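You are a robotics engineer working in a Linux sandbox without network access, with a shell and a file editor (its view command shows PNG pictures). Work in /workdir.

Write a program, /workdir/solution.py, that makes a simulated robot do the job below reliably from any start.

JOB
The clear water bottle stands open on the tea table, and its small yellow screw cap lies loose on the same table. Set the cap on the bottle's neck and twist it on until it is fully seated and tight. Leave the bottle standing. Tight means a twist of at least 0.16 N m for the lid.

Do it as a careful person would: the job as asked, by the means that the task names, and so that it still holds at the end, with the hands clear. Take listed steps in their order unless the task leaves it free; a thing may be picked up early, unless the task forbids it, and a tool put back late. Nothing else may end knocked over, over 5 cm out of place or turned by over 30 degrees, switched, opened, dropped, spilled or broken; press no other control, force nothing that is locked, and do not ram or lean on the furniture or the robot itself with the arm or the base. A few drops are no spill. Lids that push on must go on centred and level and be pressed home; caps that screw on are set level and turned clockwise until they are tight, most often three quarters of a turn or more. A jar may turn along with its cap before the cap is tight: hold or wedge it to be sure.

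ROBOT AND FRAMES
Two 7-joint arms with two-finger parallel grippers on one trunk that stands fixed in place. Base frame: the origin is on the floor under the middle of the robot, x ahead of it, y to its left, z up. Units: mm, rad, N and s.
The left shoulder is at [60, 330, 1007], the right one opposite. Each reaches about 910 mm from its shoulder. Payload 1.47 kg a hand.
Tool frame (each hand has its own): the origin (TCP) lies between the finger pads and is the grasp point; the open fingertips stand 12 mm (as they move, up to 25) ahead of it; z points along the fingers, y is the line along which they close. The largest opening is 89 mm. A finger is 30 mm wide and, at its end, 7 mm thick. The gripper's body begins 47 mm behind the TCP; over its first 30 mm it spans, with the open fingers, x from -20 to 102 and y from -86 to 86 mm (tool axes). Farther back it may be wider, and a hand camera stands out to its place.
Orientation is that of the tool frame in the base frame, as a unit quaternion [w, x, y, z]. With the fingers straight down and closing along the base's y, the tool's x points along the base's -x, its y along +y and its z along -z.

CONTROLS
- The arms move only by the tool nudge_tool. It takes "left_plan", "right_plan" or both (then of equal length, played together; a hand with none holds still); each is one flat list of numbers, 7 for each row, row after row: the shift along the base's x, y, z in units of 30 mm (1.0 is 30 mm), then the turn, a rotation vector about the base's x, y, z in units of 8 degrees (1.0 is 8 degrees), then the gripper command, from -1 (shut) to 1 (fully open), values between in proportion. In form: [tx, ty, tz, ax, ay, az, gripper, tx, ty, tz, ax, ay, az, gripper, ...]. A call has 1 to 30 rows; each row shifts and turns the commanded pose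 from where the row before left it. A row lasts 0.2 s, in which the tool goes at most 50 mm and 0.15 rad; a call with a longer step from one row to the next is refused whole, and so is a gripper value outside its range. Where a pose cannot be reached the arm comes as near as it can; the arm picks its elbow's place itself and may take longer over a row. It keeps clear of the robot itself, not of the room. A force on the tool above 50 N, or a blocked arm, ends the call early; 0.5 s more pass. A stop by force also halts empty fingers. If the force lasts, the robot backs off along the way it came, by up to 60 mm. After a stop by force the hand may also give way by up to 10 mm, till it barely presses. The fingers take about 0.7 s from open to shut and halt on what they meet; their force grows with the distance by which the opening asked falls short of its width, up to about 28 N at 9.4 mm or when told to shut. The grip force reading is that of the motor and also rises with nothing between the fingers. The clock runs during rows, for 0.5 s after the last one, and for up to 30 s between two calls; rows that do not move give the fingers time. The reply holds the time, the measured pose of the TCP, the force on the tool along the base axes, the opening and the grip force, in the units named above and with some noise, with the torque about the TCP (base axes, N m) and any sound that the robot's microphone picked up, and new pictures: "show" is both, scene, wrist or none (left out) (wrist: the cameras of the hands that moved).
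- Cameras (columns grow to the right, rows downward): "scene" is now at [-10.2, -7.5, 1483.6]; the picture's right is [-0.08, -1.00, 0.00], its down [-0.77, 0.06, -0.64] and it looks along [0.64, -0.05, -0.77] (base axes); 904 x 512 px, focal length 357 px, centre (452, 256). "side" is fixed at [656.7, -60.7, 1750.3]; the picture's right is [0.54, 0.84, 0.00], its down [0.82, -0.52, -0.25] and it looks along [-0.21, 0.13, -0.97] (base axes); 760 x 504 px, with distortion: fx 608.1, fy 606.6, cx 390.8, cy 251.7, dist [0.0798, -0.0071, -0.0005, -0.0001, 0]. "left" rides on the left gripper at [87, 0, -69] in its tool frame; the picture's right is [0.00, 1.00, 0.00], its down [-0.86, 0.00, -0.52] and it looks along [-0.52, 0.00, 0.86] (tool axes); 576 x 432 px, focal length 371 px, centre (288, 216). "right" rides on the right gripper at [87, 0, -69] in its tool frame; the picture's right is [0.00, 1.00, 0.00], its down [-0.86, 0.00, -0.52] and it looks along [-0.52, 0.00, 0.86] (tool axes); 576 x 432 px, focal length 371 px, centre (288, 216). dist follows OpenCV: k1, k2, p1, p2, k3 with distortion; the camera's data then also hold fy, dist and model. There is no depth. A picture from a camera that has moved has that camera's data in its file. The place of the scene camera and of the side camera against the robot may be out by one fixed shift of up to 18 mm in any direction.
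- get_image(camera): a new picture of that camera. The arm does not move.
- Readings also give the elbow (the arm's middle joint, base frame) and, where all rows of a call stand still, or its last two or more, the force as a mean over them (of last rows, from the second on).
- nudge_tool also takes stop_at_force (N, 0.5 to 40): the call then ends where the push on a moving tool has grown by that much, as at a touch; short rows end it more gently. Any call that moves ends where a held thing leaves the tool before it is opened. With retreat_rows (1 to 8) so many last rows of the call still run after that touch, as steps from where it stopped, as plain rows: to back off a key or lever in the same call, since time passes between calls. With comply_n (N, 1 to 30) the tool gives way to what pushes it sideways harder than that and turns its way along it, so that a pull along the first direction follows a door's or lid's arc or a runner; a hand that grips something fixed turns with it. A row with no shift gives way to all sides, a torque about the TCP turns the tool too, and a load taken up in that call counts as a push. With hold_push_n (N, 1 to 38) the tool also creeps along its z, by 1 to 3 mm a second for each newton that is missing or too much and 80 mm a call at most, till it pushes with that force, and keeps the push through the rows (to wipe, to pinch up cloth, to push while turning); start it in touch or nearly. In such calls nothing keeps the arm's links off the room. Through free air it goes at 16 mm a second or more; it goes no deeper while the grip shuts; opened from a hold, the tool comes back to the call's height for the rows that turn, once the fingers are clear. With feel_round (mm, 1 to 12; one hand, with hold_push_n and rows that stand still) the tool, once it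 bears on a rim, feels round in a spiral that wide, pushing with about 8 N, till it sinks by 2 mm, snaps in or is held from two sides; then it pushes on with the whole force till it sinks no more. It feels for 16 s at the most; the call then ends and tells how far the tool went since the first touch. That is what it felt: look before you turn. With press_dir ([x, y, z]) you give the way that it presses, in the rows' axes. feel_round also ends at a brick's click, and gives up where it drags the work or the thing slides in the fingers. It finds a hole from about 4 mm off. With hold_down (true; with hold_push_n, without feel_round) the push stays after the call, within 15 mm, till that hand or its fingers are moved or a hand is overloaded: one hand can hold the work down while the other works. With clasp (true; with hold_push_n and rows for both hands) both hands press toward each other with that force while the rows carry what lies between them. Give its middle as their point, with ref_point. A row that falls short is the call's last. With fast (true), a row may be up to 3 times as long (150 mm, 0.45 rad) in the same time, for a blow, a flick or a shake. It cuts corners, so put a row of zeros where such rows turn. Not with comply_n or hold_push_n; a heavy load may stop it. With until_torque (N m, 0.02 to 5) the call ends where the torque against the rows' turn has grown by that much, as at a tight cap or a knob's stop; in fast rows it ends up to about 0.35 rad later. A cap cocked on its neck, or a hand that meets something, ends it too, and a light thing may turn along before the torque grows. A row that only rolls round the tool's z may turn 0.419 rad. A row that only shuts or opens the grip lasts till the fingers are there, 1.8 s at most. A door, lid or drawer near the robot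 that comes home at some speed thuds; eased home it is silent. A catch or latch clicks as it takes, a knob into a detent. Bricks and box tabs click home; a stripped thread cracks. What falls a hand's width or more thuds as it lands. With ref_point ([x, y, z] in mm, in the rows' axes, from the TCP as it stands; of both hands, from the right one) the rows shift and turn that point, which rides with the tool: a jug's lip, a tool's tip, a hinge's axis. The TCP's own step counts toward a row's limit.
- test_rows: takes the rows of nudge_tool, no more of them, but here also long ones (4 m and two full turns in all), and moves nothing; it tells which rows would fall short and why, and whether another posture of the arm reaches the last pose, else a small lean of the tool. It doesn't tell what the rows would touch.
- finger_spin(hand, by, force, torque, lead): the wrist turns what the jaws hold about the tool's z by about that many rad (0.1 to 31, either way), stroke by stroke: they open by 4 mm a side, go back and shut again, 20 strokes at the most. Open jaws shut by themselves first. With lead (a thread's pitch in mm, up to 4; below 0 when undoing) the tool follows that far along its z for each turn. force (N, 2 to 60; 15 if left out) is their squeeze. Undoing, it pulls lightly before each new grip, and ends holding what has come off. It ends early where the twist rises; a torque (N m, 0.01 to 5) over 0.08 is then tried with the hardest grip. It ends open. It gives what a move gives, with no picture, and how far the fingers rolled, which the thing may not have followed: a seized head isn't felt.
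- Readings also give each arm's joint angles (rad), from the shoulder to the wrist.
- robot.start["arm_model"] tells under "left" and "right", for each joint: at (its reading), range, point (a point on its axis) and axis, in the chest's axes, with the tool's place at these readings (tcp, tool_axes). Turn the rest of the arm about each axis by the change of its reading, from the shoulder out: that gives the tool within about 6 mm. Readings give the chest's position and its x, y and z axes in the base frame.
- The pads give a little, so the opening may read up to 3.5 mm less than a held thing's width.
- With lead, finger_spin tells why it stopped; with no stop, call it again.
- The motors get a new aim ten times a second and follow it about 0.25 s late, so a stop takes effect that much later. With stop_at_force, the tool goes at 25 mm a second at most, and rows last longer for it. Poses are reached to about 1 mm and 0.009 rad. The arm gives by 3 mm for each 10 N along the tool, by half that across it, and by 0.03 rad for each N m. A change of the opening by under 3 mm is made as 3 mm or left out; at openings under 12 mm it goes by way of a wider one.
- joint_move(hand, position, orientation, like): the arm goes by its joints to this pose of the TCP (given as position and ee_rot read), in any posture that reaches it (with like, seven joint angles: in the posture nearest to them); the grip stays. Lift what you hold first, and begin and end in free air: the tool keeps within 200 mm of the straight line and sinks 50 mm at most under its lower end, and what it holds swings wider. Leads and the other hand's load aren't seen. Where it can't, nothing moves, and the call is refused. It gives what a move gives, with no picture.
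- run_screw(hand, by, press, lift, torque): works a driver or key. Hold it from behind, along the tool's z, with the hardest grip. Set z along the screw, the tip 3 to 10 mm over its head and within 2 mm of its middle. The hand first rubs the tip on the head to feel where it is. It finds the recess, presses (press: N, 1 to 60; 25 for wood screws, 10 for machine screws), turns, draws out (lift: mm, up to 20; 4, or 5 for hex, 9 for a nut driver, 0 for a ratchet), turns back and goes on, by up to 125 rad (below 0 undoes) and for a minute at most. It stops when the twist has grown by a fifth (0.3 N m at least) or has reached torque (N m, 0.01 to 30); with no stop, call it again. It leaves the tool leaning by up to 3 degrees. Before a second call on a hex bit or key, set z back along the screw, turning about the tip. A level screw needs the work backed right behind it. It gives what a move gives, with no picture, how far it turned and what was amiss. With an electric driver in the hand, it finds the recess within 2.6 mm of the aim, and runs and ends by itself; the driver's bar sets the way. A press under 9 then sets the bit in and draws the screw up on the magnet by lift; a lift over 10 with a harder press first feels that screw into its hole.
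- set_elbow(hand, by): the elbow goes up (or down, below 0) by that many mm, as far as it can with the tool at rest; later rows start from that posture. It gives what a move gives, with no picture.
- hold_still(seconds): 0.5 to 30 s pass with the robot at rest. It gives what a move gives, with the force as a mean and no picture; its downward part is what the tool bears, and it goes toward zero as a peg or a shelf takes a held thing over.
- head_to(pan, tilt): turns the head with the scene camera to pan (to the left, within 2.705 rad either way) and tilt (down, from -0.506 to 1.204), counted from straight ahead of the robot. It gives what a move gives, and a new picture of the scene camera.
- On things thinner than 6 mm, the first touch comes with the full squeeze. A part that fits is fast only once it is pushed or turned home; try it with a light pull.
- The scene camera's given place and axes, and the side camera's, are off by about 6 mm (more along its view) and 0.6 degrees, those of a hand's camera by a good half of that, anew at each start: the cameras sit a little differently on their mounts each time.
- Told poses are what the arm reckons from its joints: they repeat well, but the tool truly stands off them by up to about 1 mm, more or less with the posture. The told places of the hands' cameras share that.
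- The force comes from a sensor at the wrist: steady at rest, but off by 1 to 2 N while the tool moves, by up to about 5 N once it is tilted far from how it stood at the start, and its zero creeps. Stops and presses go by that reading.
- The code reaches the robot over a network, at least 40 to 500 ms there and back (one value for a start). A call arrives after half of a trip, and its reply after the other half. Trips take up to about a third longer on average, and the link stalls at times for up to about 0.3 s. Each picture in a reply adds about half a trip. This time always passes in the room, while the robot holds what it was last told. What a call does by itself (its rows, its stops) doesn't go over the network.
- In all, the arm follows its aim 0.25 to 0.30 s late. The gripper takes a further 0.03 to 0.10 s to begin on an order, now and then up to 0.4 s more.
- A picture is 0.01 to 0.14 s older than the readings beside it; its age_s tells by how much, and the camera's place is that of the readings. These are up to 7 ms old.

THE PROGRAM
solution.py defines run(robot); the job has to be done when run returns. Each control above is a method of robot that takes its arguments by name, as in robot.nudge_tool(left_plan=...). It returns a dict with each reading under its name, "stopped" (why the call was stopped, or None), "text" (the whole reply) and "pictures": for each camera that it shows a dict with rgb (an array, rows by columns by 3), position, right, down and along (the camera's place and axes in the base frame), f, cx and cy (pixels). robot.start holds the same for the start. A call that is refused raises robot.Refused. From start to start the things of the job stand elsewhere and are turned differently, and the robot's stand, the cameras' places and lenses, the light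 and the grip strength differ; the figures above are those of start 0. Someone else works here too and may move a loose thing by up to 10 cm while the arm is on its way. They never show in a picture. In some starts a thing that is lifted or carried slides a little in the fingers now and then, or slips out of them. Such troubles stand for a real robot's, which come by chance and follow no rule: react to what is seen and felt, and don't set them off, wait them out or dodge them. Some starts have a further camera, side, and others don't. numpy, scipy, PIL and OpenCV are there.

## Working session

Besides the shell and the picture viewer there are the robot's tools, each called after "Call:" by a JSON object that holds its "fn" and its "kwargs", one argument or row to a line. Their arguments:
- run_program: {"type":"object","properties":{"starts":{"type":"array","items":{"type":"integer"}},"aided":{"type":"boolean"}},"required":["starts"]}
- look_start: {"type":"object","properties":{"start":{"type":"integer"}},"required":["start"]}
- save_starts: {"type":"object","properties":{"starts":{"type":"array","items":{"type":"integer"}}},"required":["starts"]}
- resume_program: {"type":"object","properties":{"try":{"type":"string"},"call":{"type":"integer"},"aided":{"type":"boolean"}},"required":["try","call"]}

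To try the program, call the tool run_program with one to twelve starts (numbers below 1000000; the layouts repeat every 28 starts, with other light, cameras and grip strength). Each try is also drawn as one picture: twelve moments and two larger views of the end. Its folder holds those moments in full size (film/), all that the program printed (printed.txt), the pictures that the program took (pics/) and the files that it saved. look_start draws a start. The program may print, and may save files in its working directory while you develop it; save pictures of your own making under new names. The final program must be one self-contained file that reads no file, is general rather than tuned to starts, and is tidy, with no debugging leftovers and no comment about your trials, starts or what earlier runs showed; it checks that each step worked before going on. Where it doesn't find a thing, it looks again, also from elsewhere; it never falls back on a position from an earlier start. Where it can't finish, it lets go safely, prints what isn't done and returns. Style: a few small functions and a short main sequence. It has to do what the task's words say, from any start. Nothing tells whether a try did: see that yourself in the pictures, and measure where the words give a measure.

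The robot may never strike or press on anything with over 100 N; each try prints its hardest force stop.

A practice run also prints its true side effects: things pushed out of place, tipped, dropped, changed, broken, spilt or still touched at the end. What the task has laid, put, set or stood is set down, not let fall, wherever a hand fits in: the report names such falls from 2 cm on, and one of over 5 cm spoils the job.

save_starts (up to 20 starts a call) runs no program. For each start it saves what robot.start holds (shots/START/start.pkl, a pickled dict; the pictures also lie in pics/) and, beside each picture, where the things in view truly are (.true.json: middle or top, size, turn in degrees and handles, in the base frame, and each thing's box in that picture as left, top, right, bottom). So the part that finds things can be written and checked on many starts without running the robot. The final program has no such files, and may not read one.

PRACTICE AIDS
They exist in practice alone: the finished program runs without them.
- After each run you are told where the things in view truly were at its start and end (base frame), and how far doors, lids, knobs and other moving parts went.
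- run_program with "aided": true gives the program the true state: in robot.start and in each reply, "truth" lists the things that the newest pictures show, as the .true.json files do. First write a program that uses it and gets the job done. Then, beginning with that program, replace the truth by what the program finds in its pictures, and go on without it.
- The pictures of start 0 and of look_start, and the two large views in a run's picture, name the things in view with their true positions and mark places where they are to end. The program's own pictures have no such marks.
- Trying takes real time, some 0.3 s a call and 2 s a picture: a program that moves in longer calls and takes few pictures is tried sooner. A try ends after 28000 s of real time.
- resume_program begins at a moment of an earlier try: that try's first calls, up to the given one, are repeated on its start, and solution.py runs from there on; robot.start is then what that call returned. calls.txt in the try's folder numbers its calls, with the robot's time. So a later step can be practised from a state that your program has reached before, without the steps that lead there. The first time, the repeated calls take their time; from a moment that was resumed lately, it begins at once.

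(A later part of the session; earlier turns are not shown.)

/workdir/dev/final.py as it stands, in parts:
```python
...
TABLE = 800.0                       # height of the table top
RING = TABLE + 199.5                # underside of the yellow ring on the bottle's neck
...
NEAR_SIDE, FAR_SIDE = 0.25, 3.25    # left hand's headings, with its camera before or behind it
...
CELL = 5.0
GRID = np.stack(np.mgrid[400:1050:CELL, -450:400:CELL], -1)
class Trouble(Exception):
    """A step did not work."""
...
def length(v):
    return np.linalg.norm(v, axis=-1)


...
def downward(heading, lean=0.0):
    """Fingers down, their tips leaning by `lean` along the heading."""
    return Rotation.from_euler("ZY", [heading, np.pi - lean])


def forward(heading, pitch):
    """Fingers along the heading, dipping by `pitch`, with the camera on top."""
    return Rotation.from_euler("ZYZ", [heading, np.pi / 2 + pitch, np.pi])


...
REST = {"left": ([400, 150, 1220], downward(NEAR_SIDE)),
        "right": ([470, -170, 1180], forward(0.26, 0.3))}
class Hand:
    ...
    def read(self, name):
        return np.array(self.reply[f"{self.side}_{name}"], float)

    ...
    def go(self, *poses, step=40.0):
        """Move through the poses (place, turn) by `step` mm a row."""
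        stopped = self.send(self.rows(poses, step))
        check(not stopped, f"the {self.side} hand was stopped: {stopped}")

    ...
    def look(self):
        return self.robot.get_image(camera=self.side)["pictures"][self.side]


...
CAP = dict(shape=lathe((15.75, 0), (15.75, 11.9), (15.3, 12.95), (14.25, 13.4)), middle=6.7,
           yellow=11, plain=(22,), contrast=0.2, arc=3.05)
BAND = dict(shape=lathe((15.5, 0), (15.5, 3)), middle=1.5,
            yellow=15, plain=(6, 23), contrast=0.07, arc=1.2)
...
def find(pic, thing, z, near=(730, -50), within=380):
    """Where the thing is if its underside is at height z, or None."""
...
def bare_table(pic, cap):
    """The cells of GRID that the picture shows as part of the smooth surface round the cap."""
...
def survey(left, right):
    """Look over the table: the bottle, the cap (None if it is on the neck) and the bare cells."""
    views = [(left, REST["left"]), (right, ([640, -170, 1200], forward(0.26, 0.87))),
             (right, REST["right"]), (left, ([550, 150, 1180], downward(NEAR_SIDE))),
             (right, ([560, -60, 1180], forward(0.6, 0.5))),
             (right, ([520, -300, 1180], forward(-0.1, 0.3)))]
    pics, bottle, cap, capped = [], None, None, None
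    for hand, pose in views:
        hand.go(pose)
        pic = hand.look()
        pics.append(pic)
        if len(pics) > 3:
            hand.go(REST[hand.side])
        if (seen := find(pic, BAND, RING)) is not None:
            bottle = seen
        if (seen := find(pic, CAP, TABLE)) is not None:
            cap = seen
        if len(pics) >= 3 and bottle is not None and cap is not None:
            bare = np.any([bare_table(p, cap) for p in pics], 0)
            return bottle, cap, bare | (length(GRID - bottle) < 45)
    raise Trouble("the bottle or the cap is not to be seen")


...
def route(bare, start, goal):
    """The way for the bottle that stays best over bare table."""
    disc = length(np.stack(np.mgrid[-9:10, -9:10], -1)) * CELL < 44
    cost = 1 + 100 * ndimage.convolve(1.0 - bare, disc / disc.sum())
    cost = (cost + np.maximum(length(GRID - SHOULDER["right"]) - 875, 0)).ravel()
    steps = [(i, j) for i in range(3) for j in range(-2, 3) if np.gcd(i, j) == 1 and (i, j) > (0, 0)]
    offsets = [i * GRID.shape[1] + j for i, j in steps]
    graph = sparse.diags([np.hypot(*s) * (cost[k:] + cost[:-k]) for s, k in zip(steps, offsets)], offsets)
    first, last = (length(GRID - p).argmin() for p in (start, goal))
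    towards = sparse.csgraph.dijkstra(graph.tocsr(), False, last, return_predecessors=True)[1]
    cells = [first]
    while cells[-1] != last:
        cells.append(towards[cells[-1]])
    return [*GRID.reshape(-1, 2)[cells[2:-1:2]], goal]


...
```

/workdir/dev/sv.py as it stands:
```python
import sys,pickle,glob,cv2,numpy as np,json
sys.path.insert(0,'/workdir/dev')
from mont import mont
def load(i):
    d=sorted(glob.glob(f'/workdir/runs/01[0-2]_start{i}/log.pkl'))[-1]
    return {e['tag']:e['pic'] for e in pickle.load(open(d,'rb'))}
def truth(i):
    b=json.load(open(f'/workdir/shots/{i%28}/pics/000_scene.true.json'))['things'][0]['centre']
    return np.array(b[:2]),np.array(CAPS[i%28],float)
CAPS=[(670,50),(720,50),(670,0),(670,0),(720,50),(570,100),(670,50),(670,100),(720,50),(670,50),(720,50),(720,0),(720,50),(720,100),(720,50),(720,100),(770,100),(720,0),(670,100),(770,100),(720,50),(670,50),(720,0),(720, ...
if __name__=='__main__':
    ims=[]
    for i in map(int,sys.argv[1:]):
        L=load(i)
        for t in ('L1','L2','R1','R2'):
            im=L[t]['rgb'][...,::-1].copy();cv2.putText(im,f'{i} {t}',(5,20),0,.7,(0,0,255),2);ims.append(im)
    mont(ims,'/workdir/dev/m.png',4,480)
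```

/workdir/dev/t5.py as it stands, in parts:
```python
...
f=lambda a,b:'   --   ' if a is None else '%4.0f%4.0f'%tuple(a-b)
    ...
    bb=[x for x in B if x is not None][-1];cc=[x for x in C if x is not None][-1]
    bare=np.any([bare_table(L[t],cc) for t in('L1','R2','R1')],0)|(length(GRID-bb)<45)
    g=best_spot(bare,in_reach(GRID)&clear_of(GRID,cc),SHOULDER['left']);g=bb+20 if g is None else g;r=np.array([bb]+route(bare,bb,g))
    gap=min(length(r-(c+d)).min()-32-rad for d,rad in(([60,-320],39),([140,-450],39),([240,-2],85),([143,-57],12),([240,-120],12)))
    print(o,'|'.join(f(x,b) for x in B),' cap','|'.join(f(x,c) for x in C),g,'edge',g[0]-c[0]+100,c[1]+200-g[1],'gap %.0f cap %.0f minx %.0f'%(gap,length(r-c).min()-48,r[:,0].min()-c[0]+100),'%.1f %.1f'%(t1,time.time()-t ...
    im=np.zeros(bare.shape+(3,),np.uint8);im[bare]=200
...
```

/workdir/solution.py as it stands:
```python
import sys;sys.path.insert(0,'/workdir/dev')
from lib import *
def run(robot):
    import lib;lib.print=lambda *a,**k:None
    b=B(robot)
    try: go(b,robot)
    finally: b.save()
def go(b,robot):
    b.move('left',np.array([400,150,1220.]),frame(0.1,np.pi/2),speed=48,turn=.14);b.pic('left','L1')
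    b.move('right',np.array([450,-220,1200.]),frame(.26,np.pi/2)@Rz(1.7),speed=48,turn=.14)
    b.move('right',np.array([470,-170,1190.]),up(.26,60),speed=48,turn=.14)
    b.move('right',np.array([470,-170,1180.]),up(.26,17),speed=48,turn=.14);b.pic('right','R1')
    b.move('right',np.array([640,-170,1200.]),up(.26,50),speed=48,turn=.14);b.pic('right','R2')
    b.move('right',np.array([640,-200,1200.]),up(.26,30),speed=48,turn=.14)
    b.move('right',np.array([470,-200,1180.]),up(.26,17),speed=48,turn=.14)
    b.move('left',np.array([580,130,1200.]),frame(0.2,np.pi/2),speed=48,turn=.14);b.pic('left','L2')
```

View /workdir/dev/m.png

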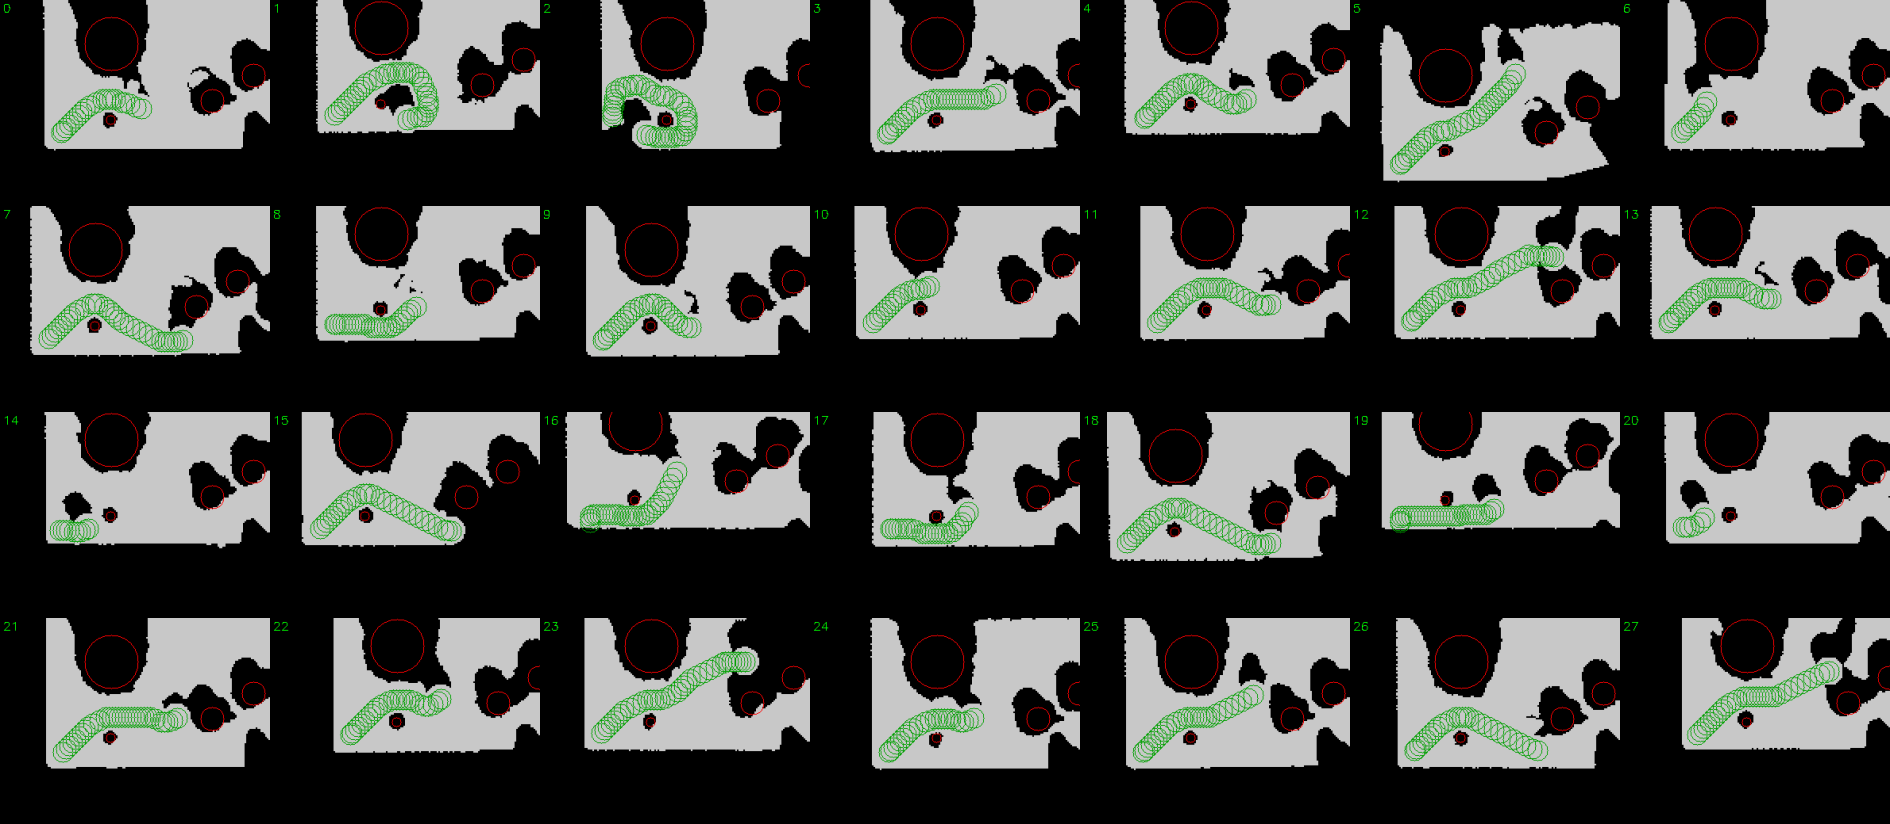

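```bash
cd /workdir && python3 - <<'EOF'
s=open('dev/final.py').read()
s=s.replace("""    disc = length(np.stack(np.mgrid[-9:10, -9:10], -1)) * CELL < 44
    cost = 1 + 100 * ndimage.convolve(1.0 - bare, disc / disc.sum())
""","""    disc = length(np.stack(np.mgrid[-9:10, -9:10], -1)) * CELL < 42
    cost = (1 + 25 * ndimage.convolve(1.0 - bare, disc / disc.sum())
            + 25 * ndimage.gaussian_filter(1.0 - bare, 40 / CELL))
""")
a=s.index('    views = [(left, REST["left"])');b=s.index('    raise Trouble("the bottle or the cap is not')
s=s[:a]+'''    views = [(right, ([640, -170, 1200], forward(0.26, 0.87))), (right, REST["right"]),
             (left, ([550, 150, 1180], downward(NEAR_SIDE))), (left, REST["left"]),
             (right, ([560, -60, 1180], forward(0.6, 0.5))),
             (right, ([520, -300, 1180], forward(-0.1, 0.3)))]
    pics, bottle, cap = [], None, None
    for hand, pose in views:
        hand.go(pose)
        pic = hand.look()
        pics.append(pic)
        if len(pics) > 4:
            hand.go(REST[hand.side])
        if (seen := find(pic, BAND, RING)) is not None:
            bottle = seen
        if (seen := find(pic, CAP, TABLE)) is not None:
            cap = seen
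        if len(pics) >= 4 and bottle is not None and cap is not None:
            bare = np.any([bare_table(p, cap) for p in pics], 0)
            return bottle, cap, bare | (length(GRID - bottle) < 45)
'''+s[b:]
open('dev/final.py','w').write(s)
s=open('dev/t5.py').read()
s=s.replace("bare_table(L[t],cc) for t in('L1','R2','R1')","bare_table(L[t],cc) for t in('L1','R2','R1','L2')")
s=s.replace("print(o,'|'.join(f(x,b) for x in B),' cap','|'.join(f(x,c) for x in C),g,","print(o,g,")
open('dev/t5.py','w').write(s)
EOF
python3 dev/t5.py | tail -28 | cut -c1-62 | paste - -
```

```text
 0 [630. 205.] edge 60.0 45.0 gap 47 cap 15 minx 60 0.0 0.2	 1 [685. 200.] edge 65.0 50.0 gap 149 cap 1 minx 50 0.0 0.2
 2 [625. 150.] edge 55.0 50.0 gap 177 cap 32 minx 50 0.0 0.2	 3 [625. 155.] edge 55.0 45.0 gap 45 cap 12 minx 55 0.0 0.2
 4 [675. 195.] edge 55.0 55.0 gap 47 cap 15 minx 55 0.0 0.2	 5 [530. 240.] edge 60.0 60.0 gap 34 cap 17 minx 60 0.0 0.2
 6 [630. 205.] edge 60.0 45.0 gap 81 cap 46 minx 60 0.0 0.2	 7 [630. 245.] edge 60.0 55.0 gap 39 cap 17 minx 56 0.0 0.3
 8 [675. 195.] edge 55.0 55.0 gap 54 cap 8 minx 55 0.0 0.2	 9 [625. 200.] edge 55.0 50.0 gap 45 cap 15 minx 55 0.0 0.2
10 [680. 200.] edge 60.0 50.0 gap 30 cap 13 minx 60 0.0 0.2	11 [680. 155.] edge 60.0 45.0 gap 45 cap 12 minx 60 0.0 0.2
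12 [680. 205.] edge 60.0 45.0 gap 34 cap 20 minx 60 0.0 0.2	13 [680. 250.] edge 60.0 50.0 gap 40 cap 17 minx 60 0.0 0.2
14 [675. 210.] edge 55.0 40.0 gap 171 cap 33 minx 55 0.0 0.2	15 [680. 240.] edge 60.0 60.0 gap 39 cap 17 minx 54 0.0 0.2
16 [700. 240.] edge 30.0 60.0 gap 42 cap -2 minx 30 0.0 0.2	17 [680. 145.] edge 60.0 55.0 gap 92 cap 7 minx 45 0.0 0.2
18 [635. 250.] edge 65.0 50.0 gap 26 cap 22 minx 65 0.0 0.2	19 [700. 240.] edge 30.0 60.0 gap 118 cap -3 minx 30 0.0 0.2
20 [685. 200.] edge 65.0 50.0 gap 141 cap 35 minx 65 0.0 0.2	21 [625. 200.] edge 55.0 50.0 gap 37 cap 17 minx 55 0.0 0.2
22 [680. 145.] edge 60.0 55.0 gap 45 cap 17 minx 60 0.0 0.2	23 [685. 205.] edge 65.0 45.0 gap 34 cap 17 minx 65 0.0 0.2
24 [625. 150.] edge 55.0 50.0 gap 51 cap 7 minx 55 0.0 0.2	25 [625. 200.] edge 55.0 50.0 gap 39 cap 17 minx 55 0.0 0.2
26 [630. 195.] edge 60.0 55.0 gap 42 cap 12 minx 60 0.0 0.2	27 [680. 155.] edge 60.0 45.0 gap 29 cap 22 minx 60 0.0 0.2
```

View /workdir/dev/m.png

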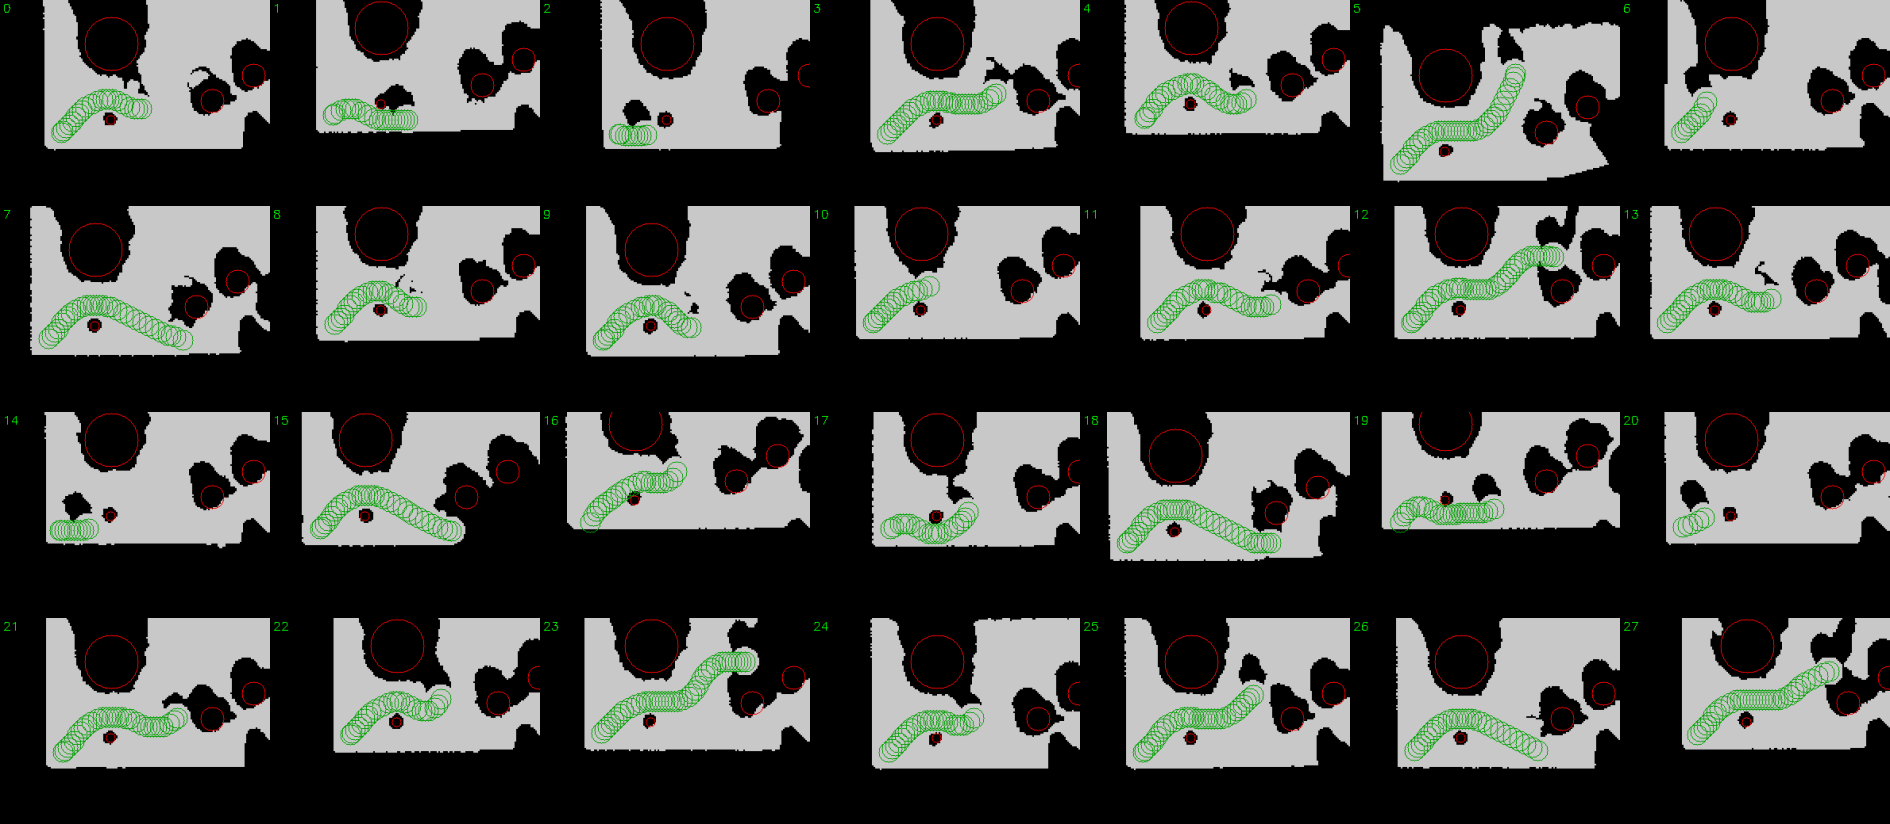

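```bash
cd /workdir && cat > dev/wrap.py <<'EOF'

# ---- development wrapper
import pickle as _pk, traceback as _tb, sys as _sys, builtins as _b
_run = run
_out = []
def print(*a):
    _out.append(' '.join(str(x) for x in a))
    if not str(a[0]).startswith(' '): _b.print(*a)
class _Proxy:
    def __init__(s, r):
        s.r, s.start, s.Refused, s.log, s.n = r, r.start, r.Refused, [], 0
    def __getattr__(s, name):
        def f(**k):
            rep = getattr(s.r, name)(**k); s.n += 1
            fr = _sys._getframe(1); who = []
            while fr and fr.f_code.co_name != '_dev':
                who.append(fr.f_code.co_name); fr = fr.f_back
            who = '<'.join(w for w in who[:-1] if w not in ('send', '<genexpr>', '<listcomp>'))
            h = k.get('hand') or k.get('camera') or ('left' if 'left_plan' in k else 'right')
            tr = [(t['name'][:3], *[int(v) for v in t['centre']], t.get('tilt'), int(t.get('yaw') or 0)) for t in (rep.get('truth') or []) if t['name'] in ('lid', 'water bottle')]
            known = ('time_s', 'left_', 'right_', 'chest', 'head pan')
            x = [l for l in rep['text'].split('\n') if not l.startswith(known) and 'allow a turn' not in l and l != rep['stopped']]
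            if name == 'get_image':
                s.log.append(dict(tag=who, cam=h, pic=rep['pictures'][h], truth=tr, state={a: b for a, b in rep.items() if a not in ('pictures', 'text')}))
                _out.append(f"[{s.n}] pic{len(s.log)-1} {h} {who} {tr}")
            elif name == 'test_rows':
                _out.append(f"[{s.n}] test {rep['text'][:100]!r}")
            else:
                _out.append(f"[{s.n}] t={rep['time_s']:.0f} {h[0]} {who} p={rep[h+'_position']} F={rep[h+'_contact_force']} Tz={rep[h+'_ft_torque'][2]} w={rep[h+'_gripper_width']} q={[round(v,1) for v in rep[h+'_joint angles']]} {rep['stopped'] or ''} {' | '.join(x)[:300]}")
                if name == 'finger_spin': _out.append('   keys ' + str([(a, b) for a, b in rep.items() if not a.startswith(('left', 'right', 'chest', 'text', 'truth', 'head'))]))
            return rep
        return f
def _dev(robot):
    p = _Proxy(robot)
    try:
        _run(p)
    except Exception:
        _out.append(_tb.format_exc()); _b.print('EXC', _tb.format_exc().splitlines()[-1])
    finally:
        _pk.dump(p.log, open('log.pkl', 'wb')); open('dev.txt', 'w').write('\n'.join(_out) + '\n')
run = _dev
EOF
cat > dev/mk.sh <<'EOF'
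cd /workdir && cat dev/final.py dev/wrap.py > solution.py
EOF
sh dev/mk.sh
```

```text
(no output)
```

Call:
{"fn": "run_program", "kwargs": {
  "starts": [29],
  "aided": true
}}

```text
start 29: the program ran to its end; ended at 146 s after 65 calls; force stops 0; side effects: none; picture: runs/013_start29/film.png
truly, at the start (base frame, mm): water bottle middle [668.0, -29.0, 906.0], turned -39.0 degrees
truly, at the end (base frame, mm): water bottle middle [685.0, 196.0, 906.0], turned -30.0 degrees; lid middle [685.0, 196.0, 1010.0], turned 93.0 degrees
truly, parts that move: kettle lid turns from 0 (shut) to 82 (open) degrees: -0 at the start, -0 to -0 on the way, -0 at the end; kettle switch turns from 0 (shut) to 14 (open) degrees: 0 at the start, 0 to 0 on the way, 0 at the end
```

```bash
cd /workdir && cut -c1-230 runs/013_start29/dev.txt | tail -62
```

```text
   bottle [663. -28.] cap [716.18181818  49.63636364] goal [680. 195.]
[10] t=25 r go<move_bottle p=[546.6, -85.7, 1101.6] F=[-1.1, 0.4, 0.9] Tz=-0.11 w=88.7 q=[0.4, -0.2, 0.0, 2.5, -0.0, -0.3, 0.0]  
[11] pic4 right look<move_bottle [('wat', 668, -29, 906, 0, -39), ('lid', 720, 50, 806, 0, 0)]
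[12] t=27 r go<move_bottle p=[577.3, -71.5, 991.8] F=[-1.0, 0.6, 0.9] Tz=-0.14 w=88.7 q=[0.4, 0.1, 0.1, 2.5, 0.0, -0.6, -0.0]  
[13] pic5 right look<move_bottle [('wat', 668, -29, 906, 0, -39), ('lid', 720, 50, 806, 0, 0)]
[14] t=30 r go<grip_bottle<move_bottle p=[661.8, -28.4, 932.0] F=[-1.2, 0.2, 0.4] Tz=-0.08 w=88.7 q=[0.4, 0.5, 0.1, 2.1, 0.0, -0.6, -0.0]  
[15] t=32 r grip<grip_bottle<move_bottle p=[662.2, -28.1, 931.9] F=[-0.8, 0.4, 0.9] Tz=-0.1 w=69.9 q=[0.4, 0.5, 0.1, 2.1, 0.0, -0.6, -0.0]  
[16] t=33 r grip<grip_bottle<move_bottle p=[662.2, -28.4, 932.5] F=[-1.3, -1.1, 3.2] Tz=-0.11 w=62.1 q=[0.4, 0.5, 0.1, 2.1, 0.0, -0.6, -0.1]  
[17] t=35 r go<rise<move_bottle p=[661.5, -28.2, 951.0] F=[-1.0, 0.4, -3.7] Tz=-0.11 w=61.5 q=[0.4, 0.5, 0.1, 2.1, 0.0, -0.6, -0.1]  
[18] t=39 r go<move_bottle p=[680.9, 195.1, 952.8] F=[-1.1, 0.3, -3.7] Tz=-0.12 w=61.5 q=[0.7, 0.8, 0.1, 1.5, 0.1, -0.3, -0.1]  
[19] t=42 r touch_down<move_bottle p=[681.1, 195.3, 932.6] F=[-0.6, 0.9, -1.2] Tz=-0.19 w=61.5 q=[0.7, 0.9, 0.1, 1.5, 0.1, -0.3, -0.1] stopped in row 11 (right hand): the force on the tool changed by as much as was asked; the comm
[20] t=44 r grip<release_bottle<move_bottle p=[681.1, 195.3, 932.5] F=[-1.2, 0.4, 0.7] Tz=-0.15 w=88.7 q=[0.7, 0.9, 0.1, 1.5, 0.1, -0.3, -0.1]  
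[21] t=46 r go<release_bottle<move_bottle p=[604.7, 130.4, 978.6] F=[-1.2, 0.4, 0.5] Tz=-0.14 w=88.7 q=[0.6, 0.5, 0.1, 2.0, 0.1, -0.5, -0.1]  
[22] t=49 r go<release_bottle<move_bottle p=[470.0, -169.1, 1180.2] F=[-1.0, 0.6, 0.6] Tz=-0.12 w=88.7 q=[0.8, -0.6, 0.0, 2.5, 1.6, -0.5, -1.4]  
[23] test 'left hand would fall short: row 6, 7, 9, 10, 11 (row 6: the arm is stretched; short by 21.0 mm and 0'
[24] test 'left hand would fall short: row 10 (row 10: the arm is stretched; short by 42.0 mm and 0.0 rad; anot'
[25] test 'every row is in reach'
[26] t=52 l grip<pick_cap p=[399.7, 150.5, 1220.0] F=[0.1, -0.1, 0.1] Tz=0.0 w=49.9 q=[1.2, -0.2, -0.6, 1.5, -0.1, 1.8, -2.3]  
[27] t=54 l go<pick_cap p=[603.4, 98.8, 1090.6] F=[0.0, 0.5, 0.5] Tz=-0.01 w=49.9 q=[1.0, 0.4, -0.7, 1.3, 0.2, 1.4, -2.6]  
[28] t=57 l go<pick_cap p=[714.1, 48.3, 880.0] F=[0.1, 0.0, -0.1] Tz=0.0 w=49.9 q=[0.7, 1.0, -0.6, 1.0, 0.4, 1.2, -2.6]  
[29] pic6 left look<pick_cap [('wat', 686, 197, 906, 0, -26), ('lid', 720, 50, 806, 0, 0)]
[30] t=59 l go<pick_cap p=[716.4, 49.0, 847.2] F=[-0.2, 0.2, -1.0] Tz=-0.01 w=49.9 q=[0.7, 1.0, -0.5, 1.0, 0.4, 1.1, -2.6]  
[31] pic7 left look<pick_cap [('wat', 686, 197, 906, 0, -26), ('lid', 720, 50, 806, 0, 0)]
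[32] t=61 l go<pick_cap p=[718.0, 50.5, 832.4] F=[0.1, 0.1, 0.1] Tz=0.01 w=49.9 q=[0.7, 1.0, -0.6, 1.0, 0.4, 1.1, -2.7]  
[33] t=63 l touch_down<pick_cap p=[717.4, 50.0, 825.7] F=[-0.1, 0.0, 0.2] Tz=0.0 w=49.9 q=[0.7, 1.0, -0.6, 1.0, 0.4, 1.1, -2.7] stopped in row 7 (left hand): the force on the tool changed by as much as was asked; the commanded pos
[34] t=64 l go<rise<pick_cap p=[717.3, 50.0, 828.9] F=[0.0, 0.1, -0.1] Tz=-0.01 w=49.9 q=[0.7, 1.0, -0.6, 1.0, 0.4, 1.1, -2.7]  
[35] t=66 l grip<pick_cap p=[717.3, 50.0, 828.9] F=[0.1, 0.0, -0.2] Tz=0.0 w=31.6 q=[0.7, 1.0, -0.6, 1.0, 0.4, 1.1, -2.6]  
[36] pic8 left look<pick_cap [('wat', 686, 197, 906, 0, -26), ('lid', 720, 52, 807, 0, 0)]
[37] t=68 l go<pick_cap p=[717.8, 50.8, 878.7] F=[0.0, -0.1, -0.6] Tz=0.0 w=31.6 q=[0.7, 1.0, -0.6, 0.9, 0.4, 1.2, -2.6]  
[38] t=70 l go<set_cap p=[697.9, 127.0, 1068.8] F=[-0.2, 0.0, -0.1] Tz=0.0 w=31.6 q=[0.6, 0.8, -0.6, 0.7, 0.4, 1.6, -2.7]  
[39] pic9 left look<set_cap [('wat', 686, 197, 906, 0, -26), ('lid', 700, 128, 1046, 0, 0)]
[40] t=72 l go<set_cap p=[683.2, 195.4, 1073.3] F=[0.2, -0.1, -0.1] Tz=0.0 w=31.6 q=[0.6, 0.6, -0.7, 1.1, 0.3, 1.5, -2.8]  
[41] pic10 left look<set_cap [('wat', 686, 197, 906, 0, -26), ('lid', 685, 197, 1051, 0, 0)]
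   aim [ 681.75  195.2  1027.43] neck [684.64 197.68 996.32] held [  2.89   2.48 -31.11]
[42] t=74 l go<set_cap p=[681.6, 195.1, 1045.0] F=[-0.1, 0.0, 0.0] Tz=0.0 w=31.6 q=[0.7, 0.6, -0.7, 1.2, 0.3, 1.4, -2.8]  
[43] t=76 l touch_down<set_cap p=[681.8, 195.2, 1041.7] F=[-0.3, 0.1, 0.4] Tz=0.0 w=31.6 q=[0.7, 0.6, -0.7, 1.2, 0.3, 1.4, -2.8] stopped in row 6 (left hand): the force on the tool changed by as much as was asked; the commanded po
   try [ 0.05  0.   14.27]
[44] t=77 l go<set_cap p=[683.4, 195.7, 1043.8] F=[-0.2, 0.0, -0.3] Tz=-0.01 w=31.6 q=[0.7, 0.6, -0.7, 1.2, 0.3, 1.4, -2.8]  
[45] t=80 l touch_down<set_cap p=[682.5, 195.5, 1035.1] F=[-0.3, 0.2, 0.1] Tz=0.0 w=31.6 q=[0.7, 0.6, -0.7, 1.2, 0.3, 1.3, -2.8] stopped in row 11 (left hand): the force on the tool changed by as much as was asked; the commanded p
   try [0.75 0.3  7.67]
[46] t=81 l grip<set_cap p=[682.5, 195.4, 1035.2] F=[-0.1, 0.0, -0.2] Tz=0.0 w=54.8 q=[0.7, 0.6, -0.7, 1.2, 0.3, 1.3, -2.8]  
[47] t=82 l go<screw_cap p=[685.1, 198.4, 1031.2] F=[0.1, 0.1, -0.4] Tz=0.01 w=54.5 q=[0.5, 0.7, -0.6, 0.9, 0.4, 1.6, -2.9]  
[48] pic11 left look<screw_cap [('wat', 684, 197, 906, 0, -27), ('lid', 684, 197, 1013, 0, 0)]
[49] t=89 l go<neck_axis<screw_cap p=[683.9, 198.3, 1032.7] F=[0.0, 0.0, -0.6] Tz=-0.01 w=54.8 q=[0.7, 0.8, -1.0, 0.9, 0.7, 1.7, 0.0]  
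[50] pic12 left look<neck_axis<screw_cap [('wat', 684, 197, 906, 0, -27), ('lid', 684, 197, 1013, 0, 0)]
[51] t=93 r go<screw_cap p=[592.7, 118.4, 886.9] F=[-1.4, 0.1, 1.1] Tz=-0.16 w=88.7 q=[0.9, 0.9, -0.3, 1.9, 0.0, -1.1, 0.2]  
[52] t=95 r go<grip_bottle<screw_cap p=[684.7, 195.9, 872.1] F=[-1.5, 0.4, 1.3] Tz=-0.19 w=88.7 q=[0.8, 1.3, -0.3, 1.3, 0.0, -0.8, 0.2]  
[53] t=97 r grip<grip_bottle<screw_cap p=[684.5, 195.9, 872.5] F=[-1.6, 0.3, 1.3] Tz=-0.19 w=69.9 q=[0.8, 1.3, -0.3, 1.3, 0.0, -0.8, 0.2]  
[54] t=99 r grip<grip_bottle<screw_cap p=[684.6, 196.5, 872.8] F=[-1.6, -0.2, 3.5] Tz=-0.16 w=61.2 q=[0.8, 1.3, -0.3, 1.3, 0.0, -0.8, 0.2]  
[55] pic13 left look<screw_cap [('wat', 685, 197, 907, 0, -28), ('lid', 685, 197, 1013, 0, -1)]
   axis [683.34 197.89 996.32] [685.7  194.48 996.32] [686.3  194.41 996.32]
[56] t=100 l go<screw_cap p=[685.0, 195.5, 1032.8] F=[0.1, 0.0, 0.2] Tz=0.0 w=54.8 q=[0.7, 0.8, -1.0, 0.9, 0.7, 1.7, 0.0]  
[57] t=128 l screw_cap p=[685.1, 195.7, 1029.7] F=[-0.3, 0.0, 0.3] Tz=0.01 w=47.3 q=[0.5, 0.7, -0.6, 0.9, 0.3, 1.6, -0.5] the twist at the wrist rose to the torque asked for fingers rolled: 4.416 | strokes: 4 | stopped: the twist 
   keys [('stopped', 'the twist at the wrist rose to the torque asked for'), ('time_s', 127.8), ('fingers rolled', 4.416), ('strokes', 4), ('pictures', {})]
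[58] t=129 l grip<screw_cap p=[685.0, 195.7, 1029.8] F=[-0.3, 0.1, 0.2] Tz=0.01 w=55.1 q=[0.5, 0.7, -0.6, 0.9, 0.3, 1.6, -0.5]  
[59] t=134 l go<neck_axis<screw_cap p=[684.8, 196.6, 1031.7] F=[-0.5, 0.2, -0.1] Tz=0.0 w=55.1 q=[0.3, 0.7, -0.2, 0.9, 0.1, 1.6, -2.7]  
[60] pic14 left look<neck_axis<screw_cap [('wat', 685, 196, 907, 0, -30), ('lid', 685, 196, 1010, 0, 93)]
[61] t=136 l grip<screw_cap p=[685.1, 196.7, 1031.9] F=[-0.2, 0.1, 0.3] Tz=0.0 w=88.7 q=[0.3, 0.7, -0.2, 0.9, 0.1, 1.6, -2.7]  
[62] t=140 l go<screw_cap p=[399.7, 149.7, 1219.8] F=[-0.1, 0.0, 0.2] Tz=-0.01 w=88.7 q=[0.5, -0.2, -0.0, 1.5, -0.0, 1.8, -2.4]  
[63] t=141 r grip<release_bottle<screw_cap p=[685.0, 196.0, 871.5] F=[-1.6, 0.5, 1.2] Tz=-0.2 w=88.7 q=[0.8, 1.3, -0.3, 1.3, 0.0, -0.8, 0.2]  
[64] t=143 r go<release_bottle<screw_cap p=[601.2, 126.3, 885.8] F=[-1.0, 0.7, 1.4] Tz=-0.17 w=88.7 q=[0.9, 1.0, -0.3, 1.9, 0.0, -1.1, 0.2]  
[65] t=146 r go<release_bottle<screw_cap p=[470.0, -170.0, 1179.0] F=[-0.6, 1.2, 1.2] Tz=-0.21 w=88.7 q=[0.8, -0.6, 0.0, 2.5, 1.6, -0.5, -1.4]  
```

View /workdir/runs/013_start29/film.png

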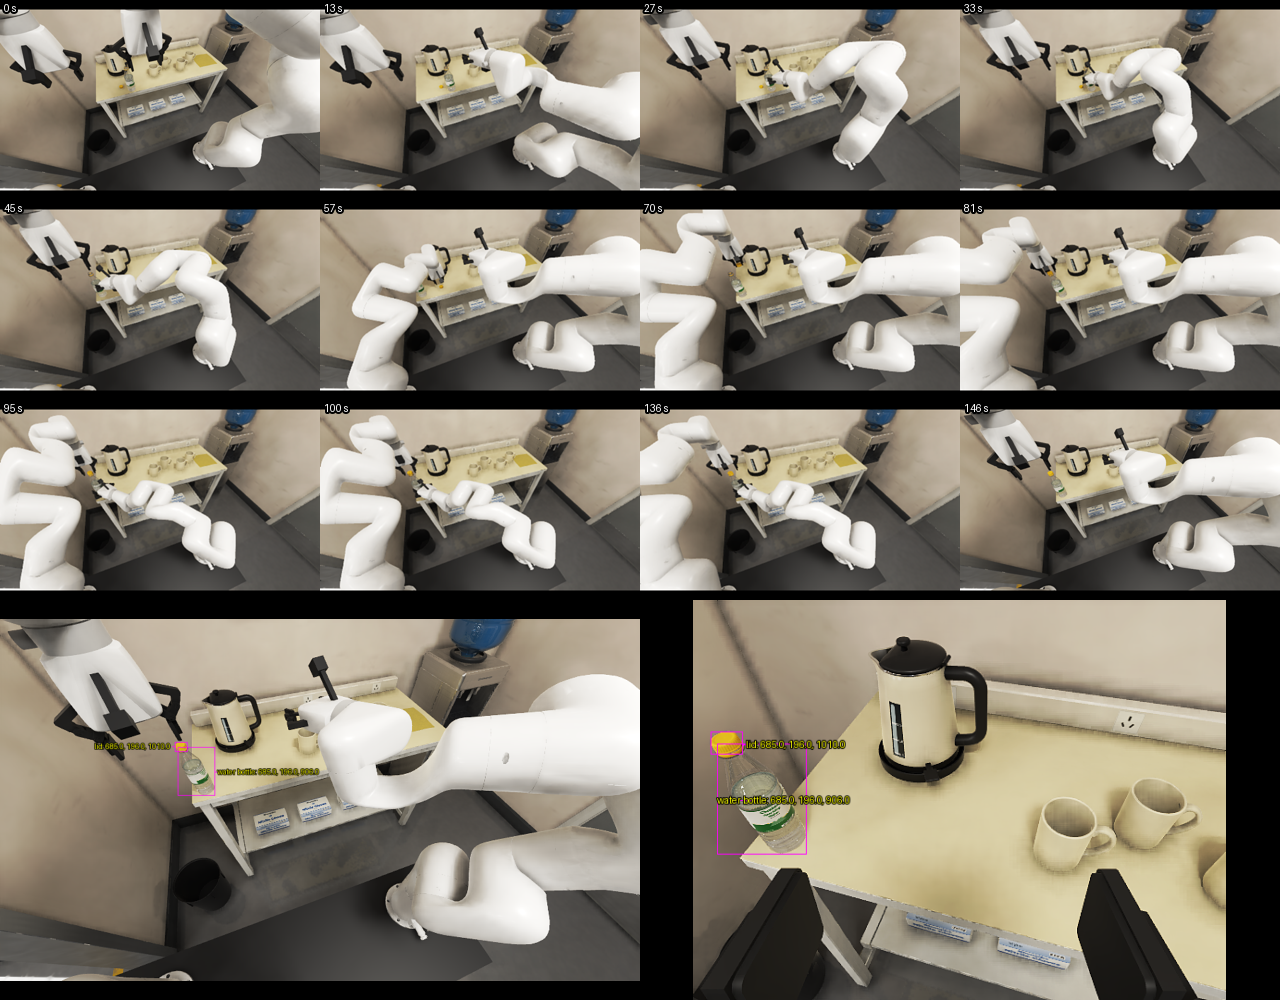

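Call:
{"fn": "run_program", "kwargs": {
  "starts": [30,33,35,40,44,45,47,51,53,55,38,42],
  "aided": true
}}

```text
start 30: the program ran to its end; ended at 194 s after 95 calls; force stops 0; side effects: none; picture: runs/014_start30/film.png
truly, at the start (base frame, mm): water bottle middle [625.0, 63.0, 906.0], turned 88.0 degrees
truly, at the end (base frame, mm): water bottle middle [619.0, 153.0, 906.0], turned 86.0 degrees; lid middle [619.0, 153.0, 1010.0], turned 90.0 degrees; mug middle [730.0, -320.0, 847.0], turned -90.0 degrees
truly, parts that move: kettle lid turns from 0 (shut) to 82 (open) degrees: -0 at the start, -0 to -0 on the way, -0 at the end; kettle switch turns from 0 (shut) to 14 (open) degrees: 0 at the start, 0 to 0 on the way, 0 at the end

start 33: the program ran to its end; ended at 180 s after 96 calls; force stops 0; side effects: water bottle was pushed out of place; picture: runs/014_start33/film.png
truly, at the start (base frame, mm): water bottle middle [814.0, -120.0, 906.0], turned -9.0 degrees
truly, at the end (base frame, mm): water bottle middle [536.0, 241.0, 906.0], turned 26.0 degrees; lid middle [536.0, 241.0, 1010.0], turned 97.0 degrees; mug middle [630.0, -220.0, 847.0], turned -90.0 degrees; mug middle [710.0, -350.0, 847.0], turned -90.0 degrees
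truly, parts that move: kettle lid turns from 0 (shut) to 82 (open) degrees: -0 at the start, -0 to -0 on the way, -0 at the end; kettle switch turns from 0 (shut) to 14 (open) degrees: 0 at the start, 0 to 0 on the way, 0 at the end

start 35: the program ran to its end; ended at 64 s after 35 calls; force stops 0; side effects: water bottle was pushed out of place; picture: runs/014_start35/film.png
truly, at the start (base frame, mm): water bottle middle [628.0, -177.0, 906.0], turned -145.0 degrees
truly, at the end (base frame, mm): water bottle middle [626.0, 253.0, 906.0], turned -114.0 degrees; lid middle [674.0, 66.0, 806.0], turned 26.0 degrees; kettle switch middle [813.0, 43.0, 838.0], turned to 0.0 degrees (shut 0.0, open 14.0); kettle middle [910.0, 67.0, 914.0], turned -90.0 degrees; kettle base middle [910.0, 98.0, 811.0], turned -90.0 degrees; kettle lid middle [911.0, 95.0, 1015.0], turned to -0.0 degrees (shut 0.0, open 82.0); mug middle [730.0, -220.0, 847.0], turned -90.0 degrees
truly, parts that move: kettle lid turns from 0 (shut) to 82 (open) degrees: -0 at the start, -0 to -0 on the way, -0 at the end; kettle switch turns from 0 (shut) to 14 (open) degrees: 0 at the start, 0 to 0 on the way, 0 at the end
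EXC <run_path>.Trouble: the left hand was stopped: stopped in row 3 (left hand): the held thing left the tool; the commanded pose is now the measured one

start 40: the program ran to its end; ended at 147 s after 88 calls; force stops 0; side effects: water bottle was pushed out of place; water bottle/cap is still touched; picture: runs/014_start40/film.png
truly, at the start (base frame, mm): water bottle middle [887.0, -242.0, 906.0], turned 91.0 degrees
truly, at the end (base frame, mm): water bottle middle [682.0, 200.0, 906.0], turned 124.0 degrees; lid middle [680.0, 199.0, 1019.0], turned 0.0 degrees; kettle lid middle [961.0, 45.0, 1015.0], turned to -0.0 degrees (shut 0.0, open 82.0); kettle switch middle [863.0, -7.0, 838.0], turned to 0.0 degrees (shut 0.0, open 14.0); kettle middle [960.0, 17.0, 914.0], turned -90.0 degrees; kettle base middle [960.0, 48.0, 811.0], turned -90.0 degrees
truly, parts that move: kettle lid turns from 0 (shut) to 82 (open) degrees: -0 at the start, -0 to -0 on the way, -0 at the end; kettle switch turns from 0 (shut) to 14 (open) degrees: 0 at the start, 0 to 0 on the way, 0 at the end
EXC <run_path>.Trouble: the cap does not go over the neck

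start 44: the program ran to its end; ended at 178 s after 82 calls; force stops 0; side effects: water bottle was pushed out of place; picture: runs/014_start44/film.png
truly, at the start (base frame, mm): water bottle middle [850.0, -34.0, 906.0], turned 74.0 degrees
truly, at the end (base frame, mm): water bottle middle [708.0, 246.0, 906.0], turned 95.0 degrees; lid middle [708.0, 246.0, 1010.0], turned 91.0 degrees
truly, parts that move: kettle lid turns from 0 (shut) to 82 (open) degrees: -0 at the start, -0 to -0 on the way, -0 at the end; kettle switch turns from 0 (shut) to 14 (open) degrees: 0 at the start, 0 to 0 on the way, 0 at the end

start 45: the program ran to its end; ended at 130 s after 88 calls; force stops 0; side effects: water bottle/cap is still touched; picture: runs/014_start45/film.png
truly, at the start (base frame, mm): water bottle middle [740.0, -96.0, 906.0], turned 96.0 degrees
truly, at the end (base frame, mm): water bottle middle [687.0, 148.0, 906.0], turned 113.0 degrees; lid middle [687.0, 147.0, 1019.0], turned -4.0 degrees; kettle lid middle [961.0, -5.0, 1015.0], turned to -0.0 degrees (shut 0.0, open 82.0); kettle switch middle [863.0, -57.0, 838.0], turned to 0.0 degrees (shut 0.0, open 14.0); kettle middle [960.0, -33.0, 914.0], turned -90.0 degrees; kettle base middle [960.0, -2.0, 811.0], turned -90.0 degrees
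truly, parts that move: kettle lid turns from 0 (shut) to 82 (open) degrees: -0 at the start, -0 to -0 on the way, -0 at the end; kettle switch turns from 0 (shut) to 14 (open) degrees: 0 at the start, 0 to 0 on the way, 0 at the end
EXC <run_path>.Trouble: the cap does not go over the neck

start 47: the program ran to its end; ended at 129 s after 89 calls; force stops 0; side effects: water bottle/cap is still touched; picture: runs/014_start47/film.png
truly, at the start (base frame, mm): water bottle middle [744.0, -45.0, 906.0], turned 64.0 degrees
truly, at the end (base frame, mm): water bottle middle [698.0, 242.0, 906.0], turned 84.0 degrees; lid middle [698.0, 240.0, 1020.0], turned 0.0 degrees; kettle lid middle [1011.0, 95.0, 1015.0], turned to -0.0 degrees (shut 0.0, open 82.0); kettle switch middle [913.0, 43.0, 838.0], turned to 0.0 degrees (shut 0.0, open 14.0); kettle middle [1010.0, 67.0, 914.0], turned -90.0 degrees; kettle base middle [1010.0, 98.0, 811.0], turned -90.0 degrees
truly, parts that move: kettle switch turns from 0 (shut) to 14 (open) degrees: 0 at the start, 0 to 0 on the way, 0 at the end; kettle lid turns from 0 (shut) to 82 (open) degrees: -0 at the start, -0 to -0 on the way, -0 at the end
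EXC <run_path>.Trouble: the cap does not go over the neck

start 51: the program ran to its end; ended at 70 s after 39 calls; force stops 0; side effects: water bottle was pushed out of place; picture: runs/014_start51/film.png
truly, at the start (base frame, mm): water bottle middle [919.0, -250.0, 906.0], turned -8.0 degrees
truly, at the end (base frame, mm): water bottle middle [679.0, 205.0, 906.0], turned 26.0 degrees; lid middle [729.0, 74.0, 816.0], turned -81.0 degrees; kettle switch middle [863.0, -7.0, 838.0], turned to 0.0 degrees (shut 0.0, open 14.0); kettle lid middle [961.0, 45.0, 1015.0], turned to -0.0 degrees (shut 0.0, open 82.0); kettle middle [960.0, 17.0, 914.0], turned -90.0 degrees; kettle base middle [960.0, 48.0, 811.0], turned -90.0 degrees; mug middle [780.0, -270.0, 847.0], turned -90.0 degrees
truly, parts that move: kettle lid turns from 0 (shut) to 82 (open) degrees: -0 at the start, -0 to -0 on the way, -0 at the end; kettle switch turns from 0 (shut) to 14 (open) degrees: 0 at the start, 0 to 0 on the way, 0 at the end
EXC <run_path>.Trouble: the left hand was stopped: stopped in row 4 (left hand): the held thing left the tool; the commanded pose is now the measured one

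start 53: the program ran to its end; ended at 194 s after 96 calls; force stops 0; side effects: water bottle was pushed out of place; picture: runs/014_start53/film.png
truly, at the start (base frame, mm): water bottle middle [812.0, -152.0, 906.0], turned -148.0 degrees
truly, at the end (base frame, mm): water bottle middle [632.0, 199.0, 906.0], turned -122.0 degrees; lid middle [632.0, 199.0, 1010.0], turned 93.0 degrees; mug middle [730.0, -270.0, 847.0], turned -90.0 degrees
truly, parts that move: kettle lid turns from 0 (shut) to 82 (open) degrees: -0 at the start, -0 to -0 on the way, -0 at the end; kettle switch turns from 0 (shut) to 14 (open) degrees: 0 at the start, 0 to 0 on the way, 0 at the end

start 55: the program ran to its end; ended at 154 s after 89 calls; force stops 0; side effects: water bottle was pushed out of place; water bottle/cap is still touched; picture: runs/014_start55/film.png
truly, at the start (base frame, mm): water bottle middle [871.0, -255.0, 906.0], turned 73.0 degrees
truly, at the end (base frame, mm): water bottle middle [683.0, 152.0, 906.0], turned 113.0 degrees; lid middle [681.0, 149.0, 1020.0], turned -5.0 degrees; kettle lid middle [961.0, -5.0, 1015.0], turned to -0.0 degrees (shut 0.0, open 82.0); kettle switch middle [863.0, -57.0, 838.0], turned to 0.0 degrees (shut 0.0, open 14.0); kettle middle [960.0, -33.0, 914.0], turned -90.0 degrees; kettle base middle [960.0, -2.0, 811.0], turned -90.0 degrees
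truly, parts that move: kettle lid turns from 0 (shut) to 82 (open) degrees: -0 at the start, -0 to -0 on the way, -0 at the end; kettle switch turns from 0 (shut) to 14 (open) degrees: 0 at the start, 0 to 0 on the way, 0 at the end
EXC <run_path>.Trouble: the cap does not go over the neck

start 38: the program ran to its end; ended at 189 s after 97 calls; force stops 0; side effects: none; picture: runs/014_start38/film.png
truly, at the start (base frame, mm): water bottle middle [793.0, 22.0, 906.0], turned -98.0 degrees
truly, at the end (base frame, mm): water bottle middle [683.0, 200.0, 906.0], turned -83.0 degrees; lid middle [683.0, 200.0, 1010.0], turned 97.0 degrees
truly, parts that move: kettle lid turns from 0 (shut) to 82 (open) degrees: -0 at the start, -0 to -0 on the way, -0 at the end; kettle switch turns from 0 (shut) to 14 (open) degrees: 0 at the start, 0 to 0 on the way, 0 at the end

start 42: the program ran to its end; ended at 134 s after 87 calls; force stops 0; side effects: water bottle/cap is still touched; picture: runs/014_start42/film.png
truly, at the start (base frame, mm): water bottle middle [682.0, 123.0, 906.0], turned 122.0 degrees
truly, at the end (base frame, mm): water bottle middle [670.0, 200.0, 906.0], turned 126.0 degrees; lid middle [668.0, 197.0, 1020.0], turned 0.0 degrees; kettle lid middle [961.0, 45.0, 1015.0], turned to -0.0 degrees (shut 0.0, open 82.0); kettle switch middle [863.0, -7.0, 838.0], turned to 0.0 degrees (shut 0.0, open 14.0); kettle middle [960.0, 17.0, 914.0], turned -90.0 degrees; kettle base middle [960.0, 48.0, 811.0], turned -90.0 degrees
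truly, parts that move: kettle lid turns from 0 (shut) to 82 (open) degrees: -0 at the start, -0 to -0 on the way, -0 at the end; kettle switch turns from 0 (shut) to 14 (open) degrees: 0 at the start, 0 to 0 on the way, 0 at the end
EXC <run_path>.Trouble: the cap does not go over the neck
```

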